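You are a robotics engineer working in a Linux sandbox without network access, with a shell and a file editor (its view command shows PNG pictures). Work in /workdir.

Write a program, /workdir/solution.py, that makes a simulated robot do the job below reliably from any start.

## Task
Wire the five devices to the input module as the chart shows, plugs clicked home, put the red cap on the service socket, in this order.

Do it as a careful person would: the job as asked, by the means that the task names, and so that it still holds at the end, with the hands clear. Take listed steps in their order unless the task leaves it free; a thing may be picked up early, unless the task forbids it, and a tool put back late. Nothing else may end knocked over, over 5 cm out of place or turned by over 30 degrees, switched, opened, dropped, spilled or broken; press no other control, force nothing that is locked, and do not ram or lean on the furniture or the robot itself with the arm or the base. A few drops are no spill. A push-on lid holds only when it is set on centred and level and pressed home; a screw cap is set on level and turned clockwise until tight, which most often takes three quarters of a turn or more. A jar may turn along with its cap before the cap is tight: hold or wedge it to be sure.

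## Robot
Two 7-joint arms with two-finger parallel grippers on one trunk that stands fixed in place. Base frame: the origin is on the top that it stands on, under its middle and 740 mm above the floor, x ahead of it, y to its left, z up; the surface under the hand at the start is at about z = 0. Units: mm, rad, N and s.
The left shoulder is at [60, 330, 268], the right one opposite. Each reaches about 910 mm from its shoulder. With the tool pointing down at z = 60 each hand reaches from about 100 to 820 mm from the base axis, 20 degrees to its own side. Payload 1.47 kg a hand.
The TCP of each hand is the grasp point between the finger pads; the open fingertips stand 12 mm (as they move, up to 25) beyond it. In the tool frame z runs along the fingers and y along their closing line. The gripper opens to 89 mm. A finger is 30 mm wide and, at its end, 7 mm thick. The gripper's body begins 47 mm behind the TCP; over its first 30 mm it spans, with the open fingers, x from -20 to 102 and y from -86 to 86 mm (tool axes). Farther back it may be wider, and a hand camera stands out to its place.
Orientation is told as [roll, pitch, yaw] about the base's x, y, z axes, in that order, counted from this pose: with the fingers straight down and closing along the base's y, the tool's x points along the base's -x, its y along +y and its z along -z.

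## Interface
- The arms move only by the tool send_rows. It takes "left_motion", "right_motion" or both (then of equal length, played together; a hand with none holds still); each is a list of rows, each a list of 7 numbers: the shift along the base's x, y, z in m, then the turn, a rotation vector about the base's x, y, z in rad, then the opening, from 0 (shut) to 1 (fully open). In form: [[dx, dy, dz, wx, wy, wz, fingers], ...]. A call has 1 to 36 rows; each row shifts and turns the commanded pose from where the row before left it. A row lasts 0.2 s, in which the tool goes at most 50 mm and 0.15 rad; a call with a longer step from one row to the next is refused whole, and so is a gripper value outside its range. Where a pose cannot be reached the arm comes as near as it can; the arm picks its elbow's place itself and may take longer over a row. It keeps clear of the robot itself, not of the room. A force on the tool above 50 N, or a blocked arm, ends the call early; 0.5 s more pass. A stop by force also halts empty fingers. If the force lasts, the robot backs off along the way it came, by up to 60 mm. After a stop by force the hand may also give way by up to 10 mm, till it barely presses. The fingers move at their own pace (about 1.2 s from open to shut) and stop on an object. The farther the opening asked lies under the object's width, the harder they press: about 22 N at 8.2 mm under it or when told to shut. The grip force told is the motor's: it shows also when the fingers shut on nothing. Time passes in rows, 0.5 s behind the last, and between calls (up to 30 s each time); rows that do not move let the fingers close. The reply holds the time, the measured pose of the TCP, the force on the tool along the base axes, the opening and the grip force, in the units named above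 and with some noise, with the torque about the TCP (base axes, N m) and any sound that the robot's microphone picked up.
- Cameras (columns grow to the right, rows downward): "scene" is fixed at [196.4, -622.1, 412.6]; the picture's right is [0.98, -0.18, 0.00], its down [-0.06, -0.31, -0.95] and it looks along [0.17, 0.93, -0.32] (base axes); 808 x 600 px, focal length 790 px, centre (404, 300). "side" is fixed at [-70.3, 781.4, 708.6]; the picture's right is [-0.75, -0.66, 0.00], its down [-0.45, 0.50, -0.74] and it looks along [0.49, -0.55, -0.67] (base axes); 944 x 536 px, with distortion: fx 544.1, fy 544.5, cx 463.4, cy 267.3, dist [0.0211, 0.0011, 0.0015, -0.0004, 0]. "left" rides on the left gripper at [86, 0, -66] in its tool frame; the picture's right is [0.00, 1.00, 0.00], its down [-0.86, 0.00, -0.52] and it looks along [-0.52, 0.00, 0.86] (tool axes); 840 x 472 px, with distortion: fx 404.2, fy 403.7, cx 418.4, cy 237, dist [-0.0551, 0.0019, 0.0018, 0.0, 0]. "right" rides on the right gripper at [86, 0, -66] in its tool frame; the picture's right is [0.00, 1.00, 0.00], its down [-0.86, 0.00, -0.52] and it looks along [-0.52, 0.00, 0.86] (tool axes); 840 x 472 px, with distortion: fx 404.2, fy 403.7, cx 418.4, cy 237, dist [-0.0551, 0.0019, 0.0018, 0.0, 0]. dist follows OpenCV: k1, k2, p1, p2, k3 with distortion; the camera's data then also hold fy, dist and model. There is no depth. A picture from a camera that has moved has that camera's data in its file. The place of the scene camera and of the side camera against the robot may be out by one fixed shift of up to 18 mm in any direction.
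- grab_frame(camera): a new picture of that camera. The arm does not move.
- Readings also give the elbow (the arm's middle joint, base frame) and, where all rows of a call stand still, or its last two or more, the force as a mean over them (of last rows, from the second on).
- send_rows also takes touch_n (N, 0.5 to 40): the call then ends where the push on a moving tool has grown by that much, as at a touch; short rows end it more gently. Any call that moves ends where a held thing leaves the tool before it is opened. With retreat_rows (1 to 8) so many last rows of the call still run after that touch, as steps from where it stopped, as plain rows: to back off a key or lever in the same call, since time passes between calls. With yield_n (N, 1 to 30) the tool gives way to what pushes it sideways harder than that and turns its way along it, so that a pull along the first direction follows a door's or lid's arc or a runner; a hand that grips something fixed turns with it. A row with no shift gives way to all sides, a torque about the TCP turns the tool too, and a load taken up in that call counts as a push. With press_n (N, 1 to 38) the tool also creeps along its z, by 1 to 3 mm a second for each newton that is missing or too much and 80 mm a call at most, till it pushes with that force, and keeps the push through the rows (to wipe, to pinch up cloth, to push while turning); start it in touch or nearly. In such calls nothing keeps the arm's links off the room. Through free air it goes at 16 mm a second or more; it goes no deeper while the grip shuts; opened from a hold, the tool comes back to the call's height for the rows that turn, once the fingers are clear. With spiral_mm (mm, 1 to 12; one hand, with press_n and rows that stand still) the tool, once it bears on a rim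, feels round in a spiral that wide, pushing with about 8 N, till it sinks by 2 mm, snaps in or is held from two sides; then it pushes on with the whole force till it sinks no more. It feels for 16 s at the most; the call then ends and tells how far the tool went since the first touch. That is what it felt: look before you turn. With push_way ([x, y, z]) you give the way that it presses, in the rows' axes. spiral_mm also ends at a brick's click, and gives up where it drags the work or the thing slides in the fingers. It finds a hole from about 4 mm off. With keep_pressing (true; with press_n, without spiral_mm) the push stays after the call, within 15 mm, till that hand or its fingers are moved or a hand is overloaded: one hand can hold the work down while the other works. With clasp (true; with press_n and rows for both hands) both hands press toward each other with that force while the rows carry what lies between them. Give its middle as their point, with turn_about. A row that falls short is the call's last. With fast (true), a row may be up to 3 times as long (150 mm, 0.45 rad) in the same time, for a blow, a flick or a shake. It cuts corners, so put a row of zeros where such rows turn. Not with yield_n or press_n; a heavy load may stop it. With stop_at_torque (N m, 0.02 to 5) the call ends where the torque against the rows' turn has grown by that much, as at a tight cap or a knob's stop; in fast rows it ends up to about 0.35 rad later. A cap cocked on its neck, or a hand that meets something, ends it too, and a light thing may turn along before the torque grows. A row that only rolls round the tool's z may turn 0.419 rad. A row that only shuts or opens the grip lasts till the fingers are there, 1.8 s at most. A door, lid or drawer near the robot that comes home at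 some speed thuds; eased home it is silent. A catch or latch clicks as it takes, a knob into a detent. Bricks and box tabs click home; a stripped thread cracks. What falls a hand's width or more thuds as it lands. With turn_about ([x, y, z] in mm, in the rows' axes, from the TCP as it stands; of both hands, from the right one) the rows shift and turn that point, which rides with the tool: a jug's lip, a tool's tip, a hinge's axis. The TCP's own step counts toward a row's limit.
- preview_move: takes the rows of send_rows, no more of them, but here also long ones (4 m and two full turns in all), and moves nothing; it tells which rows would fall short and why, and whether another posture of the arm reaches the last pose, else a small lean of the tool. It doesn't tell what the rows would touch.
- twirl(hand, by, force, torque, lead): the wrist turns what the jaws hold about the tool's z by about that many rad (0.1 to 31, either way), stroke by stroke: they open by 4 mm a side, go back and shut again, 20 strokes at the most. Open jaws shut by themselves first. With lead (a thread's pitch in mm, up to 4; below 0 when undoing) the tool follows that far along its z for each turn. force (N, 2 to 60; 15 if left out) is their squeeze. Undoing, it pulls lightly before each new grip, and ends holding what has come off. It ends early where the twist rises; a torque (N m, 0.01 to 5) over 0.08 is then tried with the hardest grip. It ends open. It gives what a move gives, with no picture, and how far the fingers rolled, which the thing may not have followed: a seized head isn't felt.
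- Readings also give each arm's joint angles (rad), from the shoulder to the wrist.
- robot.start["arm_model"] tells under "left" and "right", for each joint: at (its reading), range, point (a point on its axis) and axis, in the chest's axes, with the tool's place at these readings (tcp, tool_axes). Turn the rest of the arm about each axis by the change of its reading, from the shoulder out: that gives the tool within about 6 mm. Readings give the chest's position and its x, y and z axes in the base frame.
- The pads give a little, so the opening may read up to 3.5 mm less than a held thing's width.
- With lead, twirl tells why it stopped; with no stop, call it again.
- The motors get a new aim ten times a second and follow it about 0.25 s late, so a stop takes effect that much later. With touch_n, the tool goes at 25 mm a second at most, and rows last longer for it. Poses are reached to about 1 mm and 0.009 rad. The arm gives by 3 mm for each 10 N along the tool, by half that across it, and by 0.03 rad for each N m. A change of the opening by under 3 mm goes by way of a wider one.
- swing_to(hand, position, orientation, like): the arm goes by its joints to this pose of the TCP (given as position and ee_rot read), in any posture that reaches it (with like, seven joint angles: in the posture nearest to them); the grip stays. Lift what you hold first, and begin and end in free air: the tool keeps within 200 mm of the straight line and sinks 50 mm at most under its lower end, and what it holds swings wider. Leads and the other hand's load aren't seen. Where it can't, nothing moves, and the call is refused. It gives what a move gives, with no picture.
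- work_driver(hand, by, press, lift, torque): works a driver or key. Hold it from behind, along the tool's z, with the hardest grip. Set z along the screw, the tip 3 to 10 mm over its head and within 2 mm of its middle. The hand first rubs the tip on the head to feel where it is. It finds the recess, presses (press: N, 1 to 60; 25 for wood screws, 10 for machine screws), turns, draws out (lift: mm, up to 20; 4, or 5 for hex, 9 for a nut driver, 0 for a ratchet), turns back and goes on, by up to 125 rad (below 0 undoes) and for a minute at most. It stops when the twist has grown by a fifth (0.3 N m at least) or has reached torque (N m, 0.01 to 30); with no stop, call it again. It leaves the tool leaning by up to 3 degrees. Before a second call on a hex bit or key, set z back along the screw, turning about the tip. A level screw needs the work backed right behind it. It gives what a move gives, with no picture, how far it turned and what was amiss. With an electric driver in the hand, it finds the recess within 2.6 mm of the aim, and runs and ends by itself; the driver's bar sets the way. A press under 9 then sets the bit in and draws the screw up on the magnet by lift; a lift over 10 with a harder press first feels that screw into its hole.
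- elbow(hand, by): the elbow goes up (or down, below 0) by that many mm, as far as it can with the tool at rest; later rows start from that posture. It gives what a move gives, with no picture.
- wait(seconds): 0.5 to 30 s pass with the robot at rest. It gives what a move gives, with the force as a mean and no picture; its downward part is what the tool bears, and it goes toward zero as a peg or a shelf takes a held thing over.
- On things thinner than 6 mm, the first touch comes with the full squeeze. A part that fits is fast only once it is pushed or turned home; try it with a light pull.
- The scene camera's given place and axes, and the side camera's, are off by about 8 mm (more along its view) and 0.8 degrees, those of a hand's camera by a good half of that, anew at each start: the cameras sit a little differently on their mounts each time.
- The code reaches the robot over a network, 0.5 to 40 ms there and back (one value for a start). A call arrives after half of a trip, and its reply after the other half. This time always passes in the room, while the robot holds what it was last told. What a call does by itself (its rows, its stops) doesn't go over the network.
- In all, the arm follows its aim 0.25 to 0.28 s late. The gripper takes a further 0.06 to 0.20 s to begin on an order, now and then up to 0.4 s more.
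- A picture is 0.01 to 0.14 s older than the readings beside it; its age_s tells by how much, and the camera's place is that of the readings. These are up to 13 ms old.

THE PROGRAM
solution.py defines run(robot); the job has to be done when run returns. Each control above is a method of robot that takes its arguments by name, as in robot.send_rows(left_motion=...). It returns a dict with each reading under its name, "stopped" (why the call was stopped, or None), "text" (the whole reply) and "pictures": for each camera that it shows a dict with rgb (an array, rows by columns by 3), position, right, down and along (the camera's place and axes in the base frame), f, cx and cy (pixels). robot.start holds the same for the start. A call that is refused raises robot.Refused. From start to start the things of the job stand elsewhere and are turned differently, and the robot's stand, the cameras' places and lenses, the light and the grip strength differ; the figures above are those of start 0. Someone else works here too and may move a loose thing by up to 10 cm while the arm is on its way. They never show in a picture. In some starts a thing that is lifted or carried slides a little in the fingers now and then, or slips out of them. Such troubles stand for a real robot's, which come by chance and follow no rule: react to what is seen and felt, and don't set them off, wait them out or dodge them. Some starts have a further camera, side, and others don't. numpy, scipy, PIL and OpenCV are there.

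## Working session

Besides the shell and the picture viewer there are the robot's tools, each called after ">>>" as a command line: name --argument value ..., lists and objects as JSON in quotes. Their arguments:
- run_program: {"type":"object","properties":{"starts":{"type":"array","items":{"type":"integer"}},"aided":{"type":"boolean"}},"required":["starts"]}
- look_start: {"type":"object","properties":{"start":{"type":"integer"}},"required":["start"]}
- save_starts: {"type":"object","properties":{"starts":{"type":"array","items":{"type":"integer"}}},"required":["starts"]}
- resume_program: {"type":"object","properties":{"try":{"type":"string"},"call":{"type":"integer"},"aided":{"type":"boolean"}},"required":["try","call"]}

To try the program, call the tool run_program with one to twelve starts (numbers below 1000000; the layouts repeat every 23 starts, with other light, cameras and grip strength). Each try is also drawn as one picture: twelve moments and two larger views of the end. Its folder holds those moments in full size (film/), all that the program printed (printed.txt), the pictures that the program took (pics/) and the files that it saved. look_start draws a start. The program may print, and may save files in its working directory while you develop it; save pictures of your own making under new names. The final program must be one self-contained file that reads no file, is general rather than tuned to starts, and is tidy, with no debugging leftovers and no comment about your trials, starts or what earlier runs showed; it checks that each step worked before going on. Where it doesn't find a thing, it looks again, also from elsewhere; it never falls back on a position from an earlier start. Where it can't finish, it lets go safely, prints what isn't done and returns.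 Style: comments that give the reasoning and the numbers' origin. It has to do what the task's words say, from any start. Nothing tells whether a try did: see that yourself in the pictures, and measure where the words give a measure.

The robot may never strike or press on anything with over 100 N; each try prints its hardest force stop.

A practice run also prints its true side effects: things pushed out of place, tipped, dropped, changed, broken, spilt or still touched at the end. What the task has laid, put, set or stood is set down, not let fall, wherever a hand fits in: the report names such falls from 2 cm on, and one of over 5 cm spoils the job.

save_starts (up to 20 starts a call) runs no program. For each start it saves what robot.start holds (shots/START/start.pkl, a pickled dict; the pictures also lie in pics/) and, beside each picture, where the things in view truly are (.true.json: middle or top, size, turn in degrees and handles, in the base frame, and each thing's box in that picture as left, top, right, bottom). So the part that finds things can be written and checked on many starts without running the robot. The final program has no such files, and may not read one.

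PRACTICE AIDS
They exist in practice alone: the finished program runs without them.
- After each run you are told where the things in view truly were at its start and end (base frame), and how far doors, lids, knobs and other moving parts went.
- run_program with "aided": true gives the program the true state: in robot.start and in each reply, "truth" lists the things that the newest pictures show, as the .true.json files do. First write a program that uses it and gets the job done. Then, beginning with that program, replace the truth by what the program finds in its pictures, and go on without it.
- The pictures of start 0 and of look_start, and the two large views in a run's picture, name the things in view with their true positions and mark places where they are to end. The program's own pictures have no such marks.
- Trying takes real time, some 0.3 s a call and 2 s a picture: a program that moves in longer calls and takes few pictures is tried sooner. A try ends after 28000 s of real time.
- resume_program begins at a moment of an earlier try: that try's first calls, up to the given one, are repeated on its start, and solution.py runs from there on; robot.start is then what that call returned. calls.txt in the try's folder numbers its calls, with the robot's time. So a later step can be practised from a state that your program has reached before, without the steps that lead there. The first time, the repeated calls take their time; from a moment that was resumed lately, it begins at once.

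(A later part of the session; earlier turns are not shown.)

```bash
cd /workdir && cat src/30_find.py src/40_plan.py
```

```text
# ---------------------------------------------------------------- plugs

# The edges of a plug that a picture is probed for, measured on rectified pictures. Points of the
# outline, taken on both sides, are (place, radius, slope of the profile, layer of the picture);
# points of rims across the plug are (place, radius, angle from the camera's side, layer).
BODY_SIDES = [(s, 7.1, 0, OWN) for s in (-14, -10, -6, -2, 3)]
SHOULDER_SIDES = [(-15.4, 7.0, 0.35, OWN), (-16.5, 6.35, 0.76, OWN), (-18, 5.2, 0.76, OWN)]
TAIL_SIDES = [(-24, 3.6, 0.1, OWN), (-27, 3.25, 0.1, OWN), (-33, 2.0, 0, OWN)]
RIM_ANGLES = (-45, -32, -19, -6, 6, 19, 32, 45)
LYING_EDGES = (np.array(BODY_SIDES + SHOULDER_SIDES + TAIL_SIDES + [(25, 4.0, 0, BLACK)]),
               np.array([(5.1, BODY_R, angle, OWN) for angle in RIM_ANGLES]
                        + [(28.2, 3.4, angle, BLACK) for angle in RIM_ANGLES[::2]]))
# A held plug is seen from behind: the nut hides the nose, the pads mirror the body's sides, and
# the outline runs round the body's rear rim, which takes in all slopes up to the shoulder's.
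HELD_EDGES = (np.array([(-16.5, 7.0, slope, OWN) for slope in (0.1, 0.3, 0.42, 0.55)]
                       + [(TAIL, 3.2, slope, OWN) for slope in (0.3, 0.45, 0.55)]
                       + [BODY_SIDES[-1], TAIL_SIDES[0], (-35, 2.1, 0, OWN)]),
              np.array([(5.8, BODY_R, angle, DIM) for angle in RIM_ANGLES]))


def edge_match(view, lead, centres, axes, probe, held=False):
    """How well the picture shows a plug in each of these poses, from about 0 to 1.

    Each edge point counts the colour just inside it less the colour just outside.
    """
    sides, rims = HELD_EDGES if held else LYING_EDGES
    toward = unit(view.eye - centres)
    across = unit(np.cross(axes, toward))
    facing = np.cross(across, axes)
    lean = ((axes * toward).sum(1) / (facing * toward).sum(1))[:, None]
    triples = lambda *parts: np.stack(np.broadcast_arrays(*parts), -1)

    s, radius, slope, side_layer = np.tile(sides, (2, 1)).T
    cos = np.clip(slope * lean, -0.9, 0.9)  # a cone's outline wanders round it in a slant view
    sin = np.sqrt(1 - cos ** 2) * np.repeat([1, -1], len(sides))
    side_points, side_outward = triples(s, radius * cos, radius * sin), unit(triples(-slope, cos, sin))

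    s, radius, angle, rim_layer = rims.T
    # Seen from ahead, it is the far half of the nose's rim that stands out.
    cos = np.cos(np.radians(angle)) * np.where((lean > 0) & (s > NUT_FRONT), -1, 1)
    rim_points = triples(s, radius * cos, radius * np.sin(np.radians(angle)))
    rim_outward = triples(np.minimum(np.hypot(1, lean), 2), 0 * cos, 0)

    frames = np.stack([axes, facing, across], 1)
    points = centres[:, None] + np.concatenate([side_points, rim_points], 1) @ frames
    outward = probe * np.concatenate([side_outward, rim_outward], 1) @ frames
    inside, outside = (view.sample(view.layers(lead), points + way * outward) for way in (-1, 1))
    layer = np.concatenate([side_layer, rim_layer]).astype(int)
    steps = (inside - outside)[:, np.arange(len(layer)), layer]
    return (steps if held else steps * np.minimum(inside, outside)[..., OPEN]).mean(1)


def pointing(heading, pitch):
    heading, pitch = np.radians(heading), np.radians(pitch)
    return np.stack([np.cos(heading) * np.cos(pitch), np.sin(heading) * np.cos(pitch),
                     np.sin(pitch) + 0 * heading], -1)


def climb(merit, start, spread, rounds=10):
    """Cross-entropy search. The merit gets a batch of guesses and a probe distance that shrinks."""
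    random = np.random.default_rng(0)
    best, scatter = np.array(start, float), np.diag(np.square(spread))
    for probe in np.geomspace(2.0, 0.6, rounds):
        guesses = random.multivariate_normal(best, scatter, 200, method="eigh")
        elite = guesses[np.argsort(merit(guesses, probe))[-20:]]
        scatter = 0.3 * scatter + 0.7 * (elite - best).T @ (elite - best) / len(elite)
        best = elite.mean(0)
    return best


def lying_misfit(centres, axes):
    """A plug cannot sink into the table, and mostly it lies flat on it."""
    lowest = centres[:, 2] - NUT_R + np.minimum(NUT_FRONT * axes[:, 2], SHOULDER * axes[:, 2])
    return 0.02 * np.maximum(-lowest - 0.5, 0) + 0.004 * np.minimum(np.abs(lowest), 5) + 0.4 * np.minimum(np.abs(axes[:, 2]), 0.08)


def fit_plug(views, lead, guess, spread=(2, 2, 2, 6, 4)):
    """The pose near the guess that agrees best with the pictures."""
    def match(poses, probe):
        axes = pointing(poses[:, 3], poses[:, 4])
        return np.mean([edge_match(view, lead, poses[:, :3], axes, probe) for view in views], 0)

    def merit(poses, probe):
        return match(poses, probe) - lying_misfit(poses[:, :3], pointing(poses[:, 3], poses[:, 4]))

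    pose = climb(merit, [*guess.centre, guess.heading, guess.pitch], spread)
    return Plug(pose[:3], pointing(*pose[3:]), match(pose[None], 1.3)[0])


def fit_held_plug(view, lead, expected):
    """The pose of the plug between the pads, which may have pitched and slid since the grasp.

    The pads fix its side and heading. One picture tells little of its distance from the camera,
    so of the poses that look alike the one that has slid least is taken.
    """
    across = view.tool_axes[:, 1]
    up = np.cross(expected.axis, across) * np.sign(np.cross(expected.axis, across)[2])
    frame = np.array([expected.axis, across, up])

    def poses(changes):
        return expected.centre + changes[:, :3] @ frame, pointing(changes[:, 3], changes[:, 4]) @ frame

    def merit(changes, probe):
        slide = np.sqrt(1 + changes[:, 0] ** 2 + 4 * changes[:, 2] ** 2)
        return edge_match(view, lead, *poses(changes), probe, held=True) - 0.004 * slide

    starts = [(ahead, 0, 0, 0, pitch) for ahead in (-6, 0, 6) for pitch in (-12, 0, 12)]
    found = np.array([climb(merit, start, (2.5, 0.6, 1.5, 1, 5)) for start in starts])
    centre, axis = poses(found[[merit(found, 0.8).argmax()]])
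    return Plug(centre[0], axis[0], edge_match(view, lead, centre, axis, 1.0, held=True)[0])


BENCH_X, BENCH_Y = np.arange(-350.0, 40), np.arange(-520.0, 480)  # where loose things may lie


def disc_mean(image, radius):
    disc = cv2.getStructuringElement(cv2.MORPH_ELLIPSE, (2 * radius + 1, 2 * radius + 1))
    return cv2.filter2D(image, -1, disc / np.float32(disc.sum()))


def from_above(view, name, z):
    """A colour's map of the bench at 1 px to the mm, true to scale for things at height z."""
    return view.sample(view.colour(name) * view.open_table, plane_grid((0, 0, z), AHEAD, BENCH_X, LEFT, BENCH_Y))


def find_plugs(views, lead):
    """All plugs of this lead that the pictures show, the surest first."""
    plugs = []
    for view in views:
        # A disc of 11 mm fits into a plug's body, while a cable fills only half of it.
        for row, column in peaks(disc_mean(from_above(view, lead, 10), 5), 0.62, 9)[:6]:
            spot = np.array([BENCH_X[row], BENCH_Y[column], 10])
            if any(np.linalg.norm(view.slide_to_height(spot, p.centre[2]) - p.at(-5)) < 12 for p in plugs):
                continue
            seeing = [other for other in views if other.shows(spot)] or [view]
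            heights = (7.5, 12, 18, 25, 33, 42) if len(seeing) > 1 else (7.5,)
            z, heading, s = np.array(list(itertools.product(heights, range(0, 360, 10), (-10, -7, -4, -1)))).T
            axes = pointing(heading, 0)
            centres = view.slide_to_height(spot, z[:, None]) - s[:, None] * axes
            match = np.mean([edge_match(other, lead, centres, axes, 2.5) for other in seeing], 0)
            k = np.argmax(match - lying_misfit(centres, axes))
            if match[k] > 0.2:
                plug = fit_plug(seeing, lead, Plug(centres[k], axes[k]))
                if plug.score > 0.3:
                    plugs.append(plug)
    plugs.sort(key=lambda plug: -plug.score)
    return [plug for k, plug in enumerate(plugs)
            if all(np.linalg.norm(plug.centre - surer.centre) > 15 for surer in plugs[:k])]


def seating(views, lead, socket):
    """How far the plug stands out of its socket: inf if it is not there, None if that is hidden."""
    home = seated(socket)
    seeing = [view for view in views if view.shows(home.at(-8), 10)]
    if not seeing:
        return None
    out, sag, side = np.array(list(itertools.product(np.arange(-3, 12, 0.5), range(-3, 16, 3), (-6, -3, 0, 3, 6)))).T
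    axes = pointing(side, sag)
    centres = socket_point(socket) - (NUT_FRONT + out[:, None]) * axes
    match = np.mean([edge_match(view, lead, centres, axes, 1.2) for view in seeing], 0)
    return out[match.argmax()] if match.max() > 0.3 else np.inf


def find_stacking(views):
    """Pairs (upper, lower) of leads that cross: the upper one fills a gap in the lower one."""
    def stroke(length, degrees):
        kernel = np.zeros((length, length), np.uint8)
        half = length // 2
        end = (half * pointing(degrees, 0)[:2]).round().astype(int)
        return cv2.line(kernel, (half - end).tolist(), (half + end).tolist(), 1)

    hides = dict.fromkeys(itertools.permutations(CHART, 2), 0)
    for view in views:
        masks = {lead: (from_above(view, lead, 5) > 0.4).astype(np.uint8) for lead in CHART}
        for lower, mask in masks.items():
            bridged = np.zeros_like(mask)
            for degrees in range(0, 180, 12):
                along = cv2.morphologyEx(mask, cv2.MORPH_OPEN, stroke(15, degrees))
                bridged |= cv2.morphologyEx(along, cv2.MORPH_CLOSE, stroke(35, degrees))
            gaps = bridged > cv2.dilate(mask, np.ones((3, 3), np.uint8))
            for upper in set(CHART) - {lower}:
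                hides[upper, lower] += int(masks[upper][gaps].sum())
    # A cable that crosses another hides at least 20 square mm of it.
    return {(a, b) for (a, b), area in hides.items() if area > max(15, hides[b, a])}


def clutter(views, leads, points):
    """How sure it is that one of these leads passes through each point: all views must agree."""
    open_to = np.array([view.sample(view.open_table, points) for view in views])
    shown = [np.array([view.sample(view.colour(lead), points) for view in views]) for lead in leads]
    return np.max([np.maximum(colour, 1 - open_to).min(0) for colour in shown], 0) * open_to.max(0)


# ---------------------------------------------------------------- the cap

def cap_corners(centre, axis=UP):
    angles = np.radians(np.arange(0, 360, 10))[:, None]
    first = unit(np.cross(axis, (0.3, 0.5, 0.8)))
    ring = CAP_R * (np.cos(angles) * first + np.sin(angles) * np.cross(axis, first))
    return centre + np.concatenate([ring + way * CAP_HEIGHT / 2 * axis for way in (-1, 1)])


def cap_match(view, centres, axes, probe):
    """How well the red in the picture ends on the outline of a cap in each of these poses."""
    toward = unit(view.eye - centres)
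    first = unit(np.cross(toward, (0.9, 0.1, -0.4)))
    angles = np.radians(np.arange(0, 360, 12))[:, None]
    outward = np.cos(angles) * first[:, None] + np.sin(angles) * np.cross(toward, first)[:, None]
    along = (outward * axes[:, None]).sum(2, keepdims=True)
    # In each direction the outline is made by the cylinder's point that lies farthest out.
    points = (centres[:, None] + CAP_HEIGHT / 2 * np.clip(20 * along, -1, 1) * axes[:, None]
              + CAP_R * unit(outward - 0.999 * along * axes[:, None]))
    inside, outside = (view.sample(view.colour("red"), points + way * probe * outward) for way in (-1, 1))
    return (inside - outside).mean(1)


def fit_cap(views, guess):
    """The place near the guess where an upright cap agrees best with the pictures."""
    def match(centres, probe):
        return np.mean([cap_match(view, centres, np.tile(UP, (len(centres), 1)), probe) for view in views], 0)

    centre = climb(lambda centres, probe: match(centres, probe) - 0.01 * np.abs(centres[:, 2] - guess[2]), guess, (2, 2, 1))
    return Plug(centre, UP, match(centre[None], 1.3)[0])


def find_cap(views):
    """The cap on the bench, or None: a red spot with no more red around it, unlike the tray."""
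    caps = []
    for view in views:
        red = from_above(view, "red", CAP_HEIGHT / 2)
        for row, column in peaks(disc_mean(red, 9) - disc_mean(red, 26), 0.45, 15)[:4]:
            spot = np.array([BENCH_X[row], BENCH_Y[column], CAP_HEIGHT / 2])
            caps.append(fit_cap([other for other in views if other.shows(spot)] or [view], spot))
    return max((cap for cap in caps if cap.score > 0.4), key=lambda cap: cap.score, default=None)


# ---------------------------------------------------------------- the order of the plugs
#
# The leads are light and stiff, and a seated plug pops out when some 5 N bear on its tail. So the
# order matters: a wired cable hangs over what lies before its socket, a lead that is lifted drags
# the one on top of it, and a plug carried over the lead on top of its own twists the two together.
# Where no order avoids that, a plug is first staged: laid down before its own socket.

LYING, STAGED, WIRED = range(3)
LANE_X = -85.0  # plugs travel sideways with their middle here, the nose 10 mm behind wired tails


def staged(socket):
    return Plug(np.array([-80.0, SOCKET_Y[socket], NUT_R]), AHEAD)


def lead_course(first, second):
    """The lead from nose to nose, seen from above: a Bezier curve as long as the cable."""
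    t = np.linspace(0, 1, 48)[:, None]
    handles = np.arange(10.0, 300, 5)[:, None, None]
    a, b = first.at(TAIL), second.at(TAIL)
    curves = ((1 - t) ** 3 * a + 3 * (1 - t) ** 2 * t * (a - handles * first.axis)
              + 3 * (1 - t) * t ** 2 * (b - handles * second.axis) + t ** 3 * b)
    lengths = np.linalg.norm(np.diff(curves, axis=1), axis=2).sum(1)
    body = np.array([[NOSE], [14], [0], [-14]])
    return np.vstack([first.at(body), curves[np.abs(lengths - CABLE_LENGTH).argmin()], second.at(body[::-1])])[:, :2]


def crossings(line, other):
    """Where along a polyline, from 0 to 1, another one crosses it."""
    line, other = line @ (1, 1j), other @ (1, 1j)
    side = lambda a, b: ((b[None] - a[:-1, None]) * np.diff(a).conj()[:, None]).imag > 0
    first, second = side(line, other), side(other, line)
    crossed = (first[:, 1:] != first[:, :-1]) & (second[:, 1:] != second[:, :-1]).T
    return np.nonzero(crossed)[0] / (len(line) - 1)


def finger_cost(plug, course, wired):
    """How badly another lead, with these ends wired, is in the way of fingers that take this plug."""
    offset = course - plug.at(-6)[:2]
    along = unit(plug.axis[:2])
    # The open fingers cover 34 x 44 mm of the table; at the height of a socket they are wider.
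    inside = np.minimum(17 - np.abs(offset @ along), 22 - np.abs(offset @ (-along[1], along[0])))
    run = np.concatenate([[0], np.cumsum(np.linalg.norm(np.diff(course, axis=0), axis=1))])
    from_end = np.array([run, run[-1] - run])
    on_plug, from_socket = from_end.min(0) < 50, np.where(np.array(wired)[:, None], from_end, np.inf).min(0)
    inside += np.where(on_plug, NUT_R, CABLE_R) + 8 * ramp(from_socket, 110, 60)
    weight = 3 + 5 * ramp(from_socket, 230, 130) + 8 * ramp(from_socket, 90, 60)
    return (weight * ramp(inside, -10, 8) ** 2).max()


def carry_path(start, goal):
    return np.array([start.centre[:2], (LANE_X, start.centre[1]), (LANE_X, goal.centre[1]), goal.centre[:2]])


def plan_moves(plugs, wired, stacking):
    """For each move (socket, STAGED or WIRED) that can come next, the least cost of the whole job.

    plugs gives for every socket the plug meant for it. This is dynamic programming over the
    3^10 states of the ten plugs. The costs rank the risks: 1.5 for handling a plug once more,
    about 3 for disturbing a loose lead, 8 and more for bearing on a wired one.
    """
    sockets = [socket for pair in CHART.values() for socket in pair]
    leads = list(CHART)
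    poses = [(plugs[socket], staged(socket), seated(socket)) for socket in sockets]
    pairs = list(itertools.product(range(3), repeat=2))
    courses = [{(a, b): lead_course(poses[2 * k][a], poses[2 * k + 1][b]) for a, b in pairs} for k in range(5)]

    @functools.cache
    def crossed(k, own, j, other):
        return crossings(courses[k][own], courses[j][other])

    @functools.cache
    def in_the_way(end, state, j, other):
        return finger_cost(poses[end][state], courses[j][other], [mode == WIRED for mode in other])

    def move_cost(end, start, goal):
        k, which = divmod(end, 2)
        total = np.full((1,) * 10, 1.5 * (goal == STAGED), np.float32)
        path = carry_path(poses[end][start], poses[end][goal])
        for j in set(range(5)) - {k}:
            table = np.zeros((3, 3, 3), np.float32)
            for other in pairs:
                passes = len(crossings(path, courses[j][other])) > 0
                fingers = in_the_way(end, start, j, other) + (goal == STAGED) * in_the_way(end, goal, j, other)
                for mate in range(3):
                    before, after = (crossed(k, (mate, state) if which else (state, mate), j, other) for state in (start, goal))
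                    over = passes or len(after) > len(before)
                    cost = fingers + 1.5 * over
                    if (leads[j], leads[k]) in stacking and len(before):
                        nearness = (before if which else 1 - before).max()
                        cost += 4 * over + 3 * nearness ** 2 * (other != (WIRED, WIRED))
                    table[(mate, *other)] = cost
            axes = (end ^ 1, 2 * j, 2 * j + 1)
            total = total + table.transpose(np.argsort(axes)).reshape([3 if axis in axes else 1 for axis in range(10)])
        return total

    moves = {(end, start, goal): move_cost(end, start, goal) for end in range(10) if sockets[end] not in wired
             for start, goal in itertools.combinations(range(3), 2)}
    where = lambda end, state: (slice(None),) * end + (slice(state, state + 1),)
    remaining = np.full((3,) * 10, np.inf, np.float32)
    remaining[(WIRED,) * 10] = 0
    for _ in range(20):  # no plan has more moves
        for (end, start, goal), cost in moves.items():
            here = remaining[where(end, start)]
            np.minimum(here, cost + remaining[where(end, goal)], out=here)
    now = [WIRED if socket in wired else LYING for socket in sockets]
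    at = lambda end, state: (*now[:end], state, *now[end + 1:])
    return {(sockets[end], goal): float(cost[at(end, 0)] + remaining[at(end, goal)])
            for (end, start, goal), cost in moves.items() if start == LYING}
```

```bash
cd /workdir && cat src/50_hand.py src/60_grasp.py
```

```text
# ---------------------------------------------------------------- the hands

FULL_GAP = 88.7
TOOL_DOWN = np.diag([-1.0, 1.0, -1.0])  # the tool's axes where its orientation reads zero
TRAVEL_Z = 175.0  # before the station nothing but the arms is nearly this high

# The last joint cannot pass the place where the hand heads the way of the forearm. So an arm has
# two postures, with the elbow outside or inside the hand, and changes between them by a swing.
# Each has: joint angles (the same for both arms), a resting place and the span of y that it serves
# well, both in the base frame with y counted toward the arm's own side.
POSTURES = {
    "inward": ((1.05, -0.78, -0.36, 2.34, -0.25, 1.54, -2.35), (330, 380, 330), (-130, 380)),
    "outward": ((-0.95, -0.66, 0.16, 2.31, 0.1, 1.48, 2.32), (280, 520, 330), (330, 620)),
}


@dataclass
class Pose:
    """The TCP and the tool's axes, as columns."""
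    tcp: np.ndarray
    axes: np.ndarray

    def moved(self, shift):
        return Pose(self.tcp + shift, self.axes)

    def at_height(self, z):
        return self.moved((z - self.tcp[2]) * UP)

    def to_tool(self, thing):
        return Plug((thing.centre - self.tcp) @ self.axes, thing.axis @ self.axes)

    def from_tool(self, thing):
        return Plug(self.tcp + self.axes @ thing.centre, self.axes @ thing.axis)


def aim(x, y, z, tilt=0, heading=0, roll=0):
    """A pose with the camera behind the fingers; with a tilt these point ahead as well as down."""
    return Pose(np.array([x, y, z], float), turn(UP, heading) @ turn(AHEAD, roll) @ turn(LEFT, -tilt) @ TOOL_DOWN)


def heard(reply, sound):
    return any(line.startswith("heard") and sound in line for line in reply["text"].splitlines())


class Hand:
    """One arm with its gripper and camera, addressed in the station's frame."""

    def __init__(self, robot, name):
        self.robot, self.name = robot, name
        self.side = 1 if name == "left" else -1
        self.reply = robot.start
        self.gap = FULL_GAP
        self.calibration = np.zeros(10)

    def reading(self, what):
        return np.array(self.reply[f"{self.name}_{what}"], float)

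    @property
    def to_base(self):
        return turn(UP, self.calibration[9])

    def from_base(self, pose):
        return Pose((pose.tcp - self.calibration[6:9]) @ self.to_base, self.to_base.T @ pose.axes)

    @property
    def pose(self):
        axes = Rotation.from_euler("xyz", self.reading("ee_rot")).as_matrix() @ TOOL_DOWN
        return self.from_base(Pose(self.reading("position"), axes))

    @property
    def force(self):
        return self.reading("wrist_force") @ self.to_base

    @property
    def posture(self):
        return "inward" if self.reading("joint angles")[6] < 0 else "outward"

    def own_side(self, y):
        """A y of the station as the distance from the robot's middle toward this arm's side."""
        return self.side * (y + self.calibration[7])

    def rows(self, way, step, swing):
        """Rows from the measured pose through the way's poses; so errors do not add up."""
        rows, here = [], self.pose
        for there in way:
            shift = self.to_base @ (there.tcp - here.tcp)
            spin = self.to_base @ Rotation.from_matrix(there.axes @ here.axes.T).as_rotvec()
            count = int(max(np.linalg.norm(shift) / step, np.linalg.norm(spin) / swing)) + 1
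            rows += [[*(shift / count / 1000).tolist(), *(spin / count).tolist(), self.gap / FULL_GAP]] * count
            here = there
        return rows

    def reaches(self, *way):
        preview = self.robot.preview_move(**{f"{self.name}_motion": self.rows(way, 1000, 4)})
        return "fall short" not in preview["text"]

    def move(self, *way, gap=None, step=45, settle=2, **feel):
        """Go through these poses, then stand still for some rows. Only a touch may end it early."""
        if gap is not None:
            self.gap = gap
        rows = self.rows(way, step, 0.14) + [[0] * 6 + [self.gap / FULL_GAP]] * settle
        for first in range(0, len(rows), 36):
            self.reply = self.robot.send_rows(**{f"{self.name}_motion": rows[first:first + 36]}, **feel)
            stopped = self.reply["stopped"]
            if stopped and feel and "passed its limit" not in stopped and "left the tool" not in stopped:
                break
            if stopped:
                raise Trouble(stopped)
        if way and "out of reach" in self.reply["text"] and np.linalg.norm(self.pose.tcp - way[-1].tcp) > 4:
            raise Trouble(f"the {self.name} arm fell short")
        return self.reply

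    def travel(self, goal, **options):
        """Go to a pose by way of the travelling height."""
        here = self.pose
        if np.linalg.norm(goal.tcp[:2] - here.tcp[:2]) < 40:
            return self.move(goal, **options)
        way = [pose.at_height(TRAVEL_Z) for pose in (here, goal) if pose.tcp[2] < TRAVEL_Z - 10]
        return self.move(*way, goal, **options)

    def resting_place(self, posture):
        x, y, z = POSTURES[posture][1]
        return aim(x, self.side * y, z)

    def park(self):
        place = self.from_base(self.resting_place(self.posture))
        if np.linalg.norm(self.pose.tcp - place.tcp) > 20:
            self.travel(place, settle=0)

    def take_posture(self, posture):
        if self.posture != posture:
            self.park()
            self.reply = self.robot.swing_to(hand=self.name, position=self.resting_place(posture).tcp.tolist(),
                                             orientation=[0, 0, 0], like=list(POSTURES[posture][0]))

    def look(self):
        picture = self.robot.grab_frame(camera=self.name)["pictures"][self.name]
        return View(picture, float(self.reading("opening")), self.calibration)

    def look_down(self, x, ys, z=TRAVEL_Z, tilt=-18):
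        """Pictures of the bench from above these places, or from as near as the posture allows."""
        low, high = POSTURES[self.posture][2]
        own = self.own_side(np.array(ys, float))
        # Closer than 300 mm ahead of the base the wrist meets its own shoulder, and nearer than
        # 75 mm to the faces the gripper's back would stand over the tallest device.
        x = np.clip(x, -130, -75)
        ys = np.array(ys) + self.side * (max(low - 70 - own.min(), 0) + min(high + 50 - own.max(), 0))
        views = []
        for y in sorted(ys, key=lambda y: abs(y - self.pose.tcp[1])):
            self.travel(aim(x, y, z, tilt), gap=LOOKING_GAP)
            views.append(self.look())
        return views

    def calibrate(self, station):
        """Find the sockets, given a rough place of the station, and fit the camera's mount to them.

        Turning and tilting the hand between the pictures tells the mount's errors from the station's.
        """
        self.calibration[6:10] = station
        middle = self.side * np.clip(self.own_side(self.side * 60), -30, 170) - station[1]
        for x, aside, z in ((-160, 0, 200), (-150, -110, 220), (-150, 110, 220), (-130, -220, 260)):
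            self.travel(aim(x, middle + self.side * aside, z, 22), gap=0)
            view = self.look()
            row = match_socket_row(view)
            if row:
                break
        else:
            raise Trouble(f"the {self.name} camera does not find the sockets")
        self.calibration[6:9] += self.to_base @ row[0]
        self.calibration[9] += row[1]
        view.place(self.calibration)
        sightings = [sight_sockets(view, 12)]
        self.calibration, _ = adjust(self.calibration, sightings)
        middle = self.side * np.clip(self.own_side(self.side * 40), -30, 190) - self.calibration[7]
        for x, aside, z, *angles in ((-115, -60, 115, 30, 25, 0), (-115, 60, 115, 30, -25, 0),
                                     (-85, 25, 90, 22, 0, 0), (-80, -25, TRAVEL_Z, -10, 0, 12 * self.side)):
            pose = aim(x, middle + aside, z, *angles)
            if self.reaches(pose):
                self.move(pose)
                sightings.append(sight_sockets(self.look(), 12 if len(sightings) < 3 else 6))
                self.calibration, error = adjust(self.calibration, sightings)
        if sum(len(points) for _, points, _ in sightings) < 15 or error > 0.8:
            raise Trouble(f"the {self.name} camera could not be calibrated")


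LOOKING_GAP = 24.0


# ---------------------------------------------------------------- grasps and the room they need

def box_points(xs, ys, zs, spacing):
    """Points that fill a box, its corners among them."""
    return box_corners(*(np.linspace(a, b, int(abs(b - a) / spacing) + 2) for a, b in (xs, ys, zs)))


@functools.cache
def finger_points(gap):
    """The fingers in the tool's frame, as the side camera shows them: tips, pads and links."""
    tip, inner = fingertip_reach(gap), gap / 2
    parts = (((0, 7), (0, 12)), ((0, 11), (12, 33)), ((0, 24), (36, 55)), ((0, 41), (60, 80)))
    return np.concatenate([box_points((-15, 15), side * (inner + np.array(out)), tip - np.array(back), 8)
                           for side in (-1, 1) for out, back in parts])


# Behind the fingers: the gripper's body, the motor on its back and the camera on its front.
BODY_POINTS = np.concatenate([box_points((-25, 25), (-50, 50), (-130, -47), 20),
                              box_points((-56, -25), (-25, 25), (-130, -78), 15),
                              box_points((25, 102), (-35, 35), (-105, -64), 20)])


def obstacles(wired):
    """Lower and upper corners of the boxes round the housings, their feet and the wired plugs."""
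    ahead, aside, height = FOOT_MARGIN
    boxes = [((0, y - half, -50), (HOUSING_DEPTH, y + half, top)) for y, half, top in HOUSINGS]
    boxes += [((-ahead, y - half - aside, -50), (HOUSING_DEPTH, y + half + aside, height)) for y, half, _ in HOUSINGS]
    for socket in wired:
        home = seated(socket)
        boxes.append((home.at(SHOULDER - 2) - (0, NUT_R, NUT_R), home.at(NUT_FRONT) + (0, NUT_R, NUT_R)))
        boxes.append((home.at(TAIL - 6) - (0, NECK_R, NECK_R), home.centre + (0, NECK_R, NECK_R)))
    return np.array(boxes, float).transpose(1, 0, 2)


def clearance(pose, gap, boxes, lifts=(0,)):
    """The least distance from the gripper, also lifted by so much, to the boxes; below 0 inside one."""
    points = pose.tcp + np.concatenate([finger_points(gap), BODY_POINTS]) @ pose.axes.T
    points = np.concatenate([points + lift * UP for lift in lifts])
    points = points[points[:, 0] > -75, None]
    return np.maximum(boxes[0] - points, points - boxes[1]).max(2).min(initial=20)


def holding(grip, place, roll=0):
    """The pose that brings a plug, held at grip in the tool's frame, to this place."""
    across = unit(np.cross(grip.axis, UP))
    in_tool = np.array([grip.axis, across, np.cross(grip.axis, across)])
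    axes = turn(UP, place.heading) @ turn(LEFT, -place.pitch) @ turn(AHEAD, roll) @ in_tool
    return Pose(place.centre - axes @ grip.centre, axes)


def plugging_pose(grip, socket, wired):
    """(pose, roll) with the plug home, or None. The hand rolls round the plug to pass a tall device."""
    boxes = obstacles(wired - {socket})
    for roll in (0, -15, -30, -38, 15, 30):
        pose = holding(grip, seated(socket), roll)
        if clearance(pose, OPEN_GAP, boxes, (0, 25)) > 3:
            return pose, roll
    return None


OPEN_GAP = 25.0  # 5 mm of play on either side of a plug
TIP_HEIGHT = 1.2  # of the fingertips over the table
HOVER = 52.0  # lifted by this, the fingertips are above all cables


@dataclass
class Grasp:
    pose: Pose
    gap: float
    grip: Plug  # the plug in the tool's frame
    cost: float
    pluggable: bool  # else the plug can only be laid down better


def tip_height(pose):
    return (pose.tcp + finger_points(2 * NUT_R) @ pose.axes.T)[:, 2].min()


def plug_grasps(plug, lead, wired, views):
    """Ways to take this plug, the best first. The views, if any, tell where other leads are.

    The best is by the front of the body, with the pads 6 mm short of the nut's front, so that they
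    do not meet the housing, and a tilt of 8 degrees, which keeps the gripper's back off the devices.
    """
    boxes, others = obstacles(wired), set(CHART) - {lead}
    places = {-4: 0, -9: 0.4, -1: 0.3, 8: 3, -45: 7}  # the last is on the cable
    tilts = {8: 0, 2: 0.5, 15: 0.8, 24: 3}
    grasps = []
    for s, tilt, gap, flip in itertools.product(places, tilts, (OPEN_GAP, 20.0), (0, 180)):
        heading = (plug.heading + flip + 180) % 360 - 180
        if abs(heading) > 115:
            continue
        pose = aim(*plug.at(s), tilt + plug.pitch * (-1 if flip else 1), heading)
        pose = pose.moved((8 - fingertip_reach(2 * NUT_R)) * pose.axes[:, 2])
        pose = pose.moved(min(tip_height(pose) - TIP_HEIGHT, 0) / -pose.axes[2, 2] * pose.axes[:, 2])
        if clearance(pose, gap, obstacles(()), (0, 25, HOVER)) < 1.5:
            continue
        cost = places[s] + tilts[tilt] + 0.7 * (gap < OPEN_GAP) + 5 * bool(flip)
        cost += 14 * ramp(clearance(pose, gap, boxes, (0, 10, 20, 30, 40)), 4, -3)
        if views:
            cost += cable_cost(pose, gap, views, others)
        grasps.append(Grasp(pose, gap, pose.to_tool(plug), cost, -10 < s < 0 and tilt < 20 and not flip))
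    return sorted(grasps, key=lambda grasp: grasp.cost)


def cable_cost(pose, gap, views, leads):
    """About 3 for each cable that the fingers would come down on, 1.5 for one between them."""
    tip = fingertip_reach(gap)
    cost = 0
    for weight, across in ((3, (gap / 2, gap / 2 + 10)), (3, (-gap / 2 - 10, -gap / 2)), (1.5, (-gap / 2, gap / 2))):
        sole = pose.tcp + box_points((-16, 16), across, (tip, tip), 2)[::2] @ pose.axes.T
        columns = sole[:, None] + np.arange(1.0, 48, 3)[:, None] * UP
        # A cable along the whole finger covers 32 x 4.4 mm, which is 35 of these columns.
        cost += weight * min(clutter(views, leads, columns).max(1).sum() / 35, 1.5)
    return cost


def carrying_way(grip, start, place, roll=0):
    """Poses that take a held plug over the wired cables, which are up to 48 mm high, to a place."""
    lane = lambda y, heading: Plug(np.array([LANE_X, y, 57.0]), pointing(heading, 0))
    here = start.from_tool(grip)
    # A plug that hangs in a socket's mouth has to come straight out first.
    out = -20 * here.axis * (here.centre[2] > 25)
    lifted = start.moved(out + (57 - here.centre[2]) * UP)
    way = [start.moved(out), lifted]
    if here.centre[0] > LANE_X - 20:
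        way.append(holding(grip, lane(here.centre[1], (here.heading + place.heading) / 2)))
    return way + [holding(grip, lane(place.centre[1], place.heading), roll), holding(grip, place, roll)]
```

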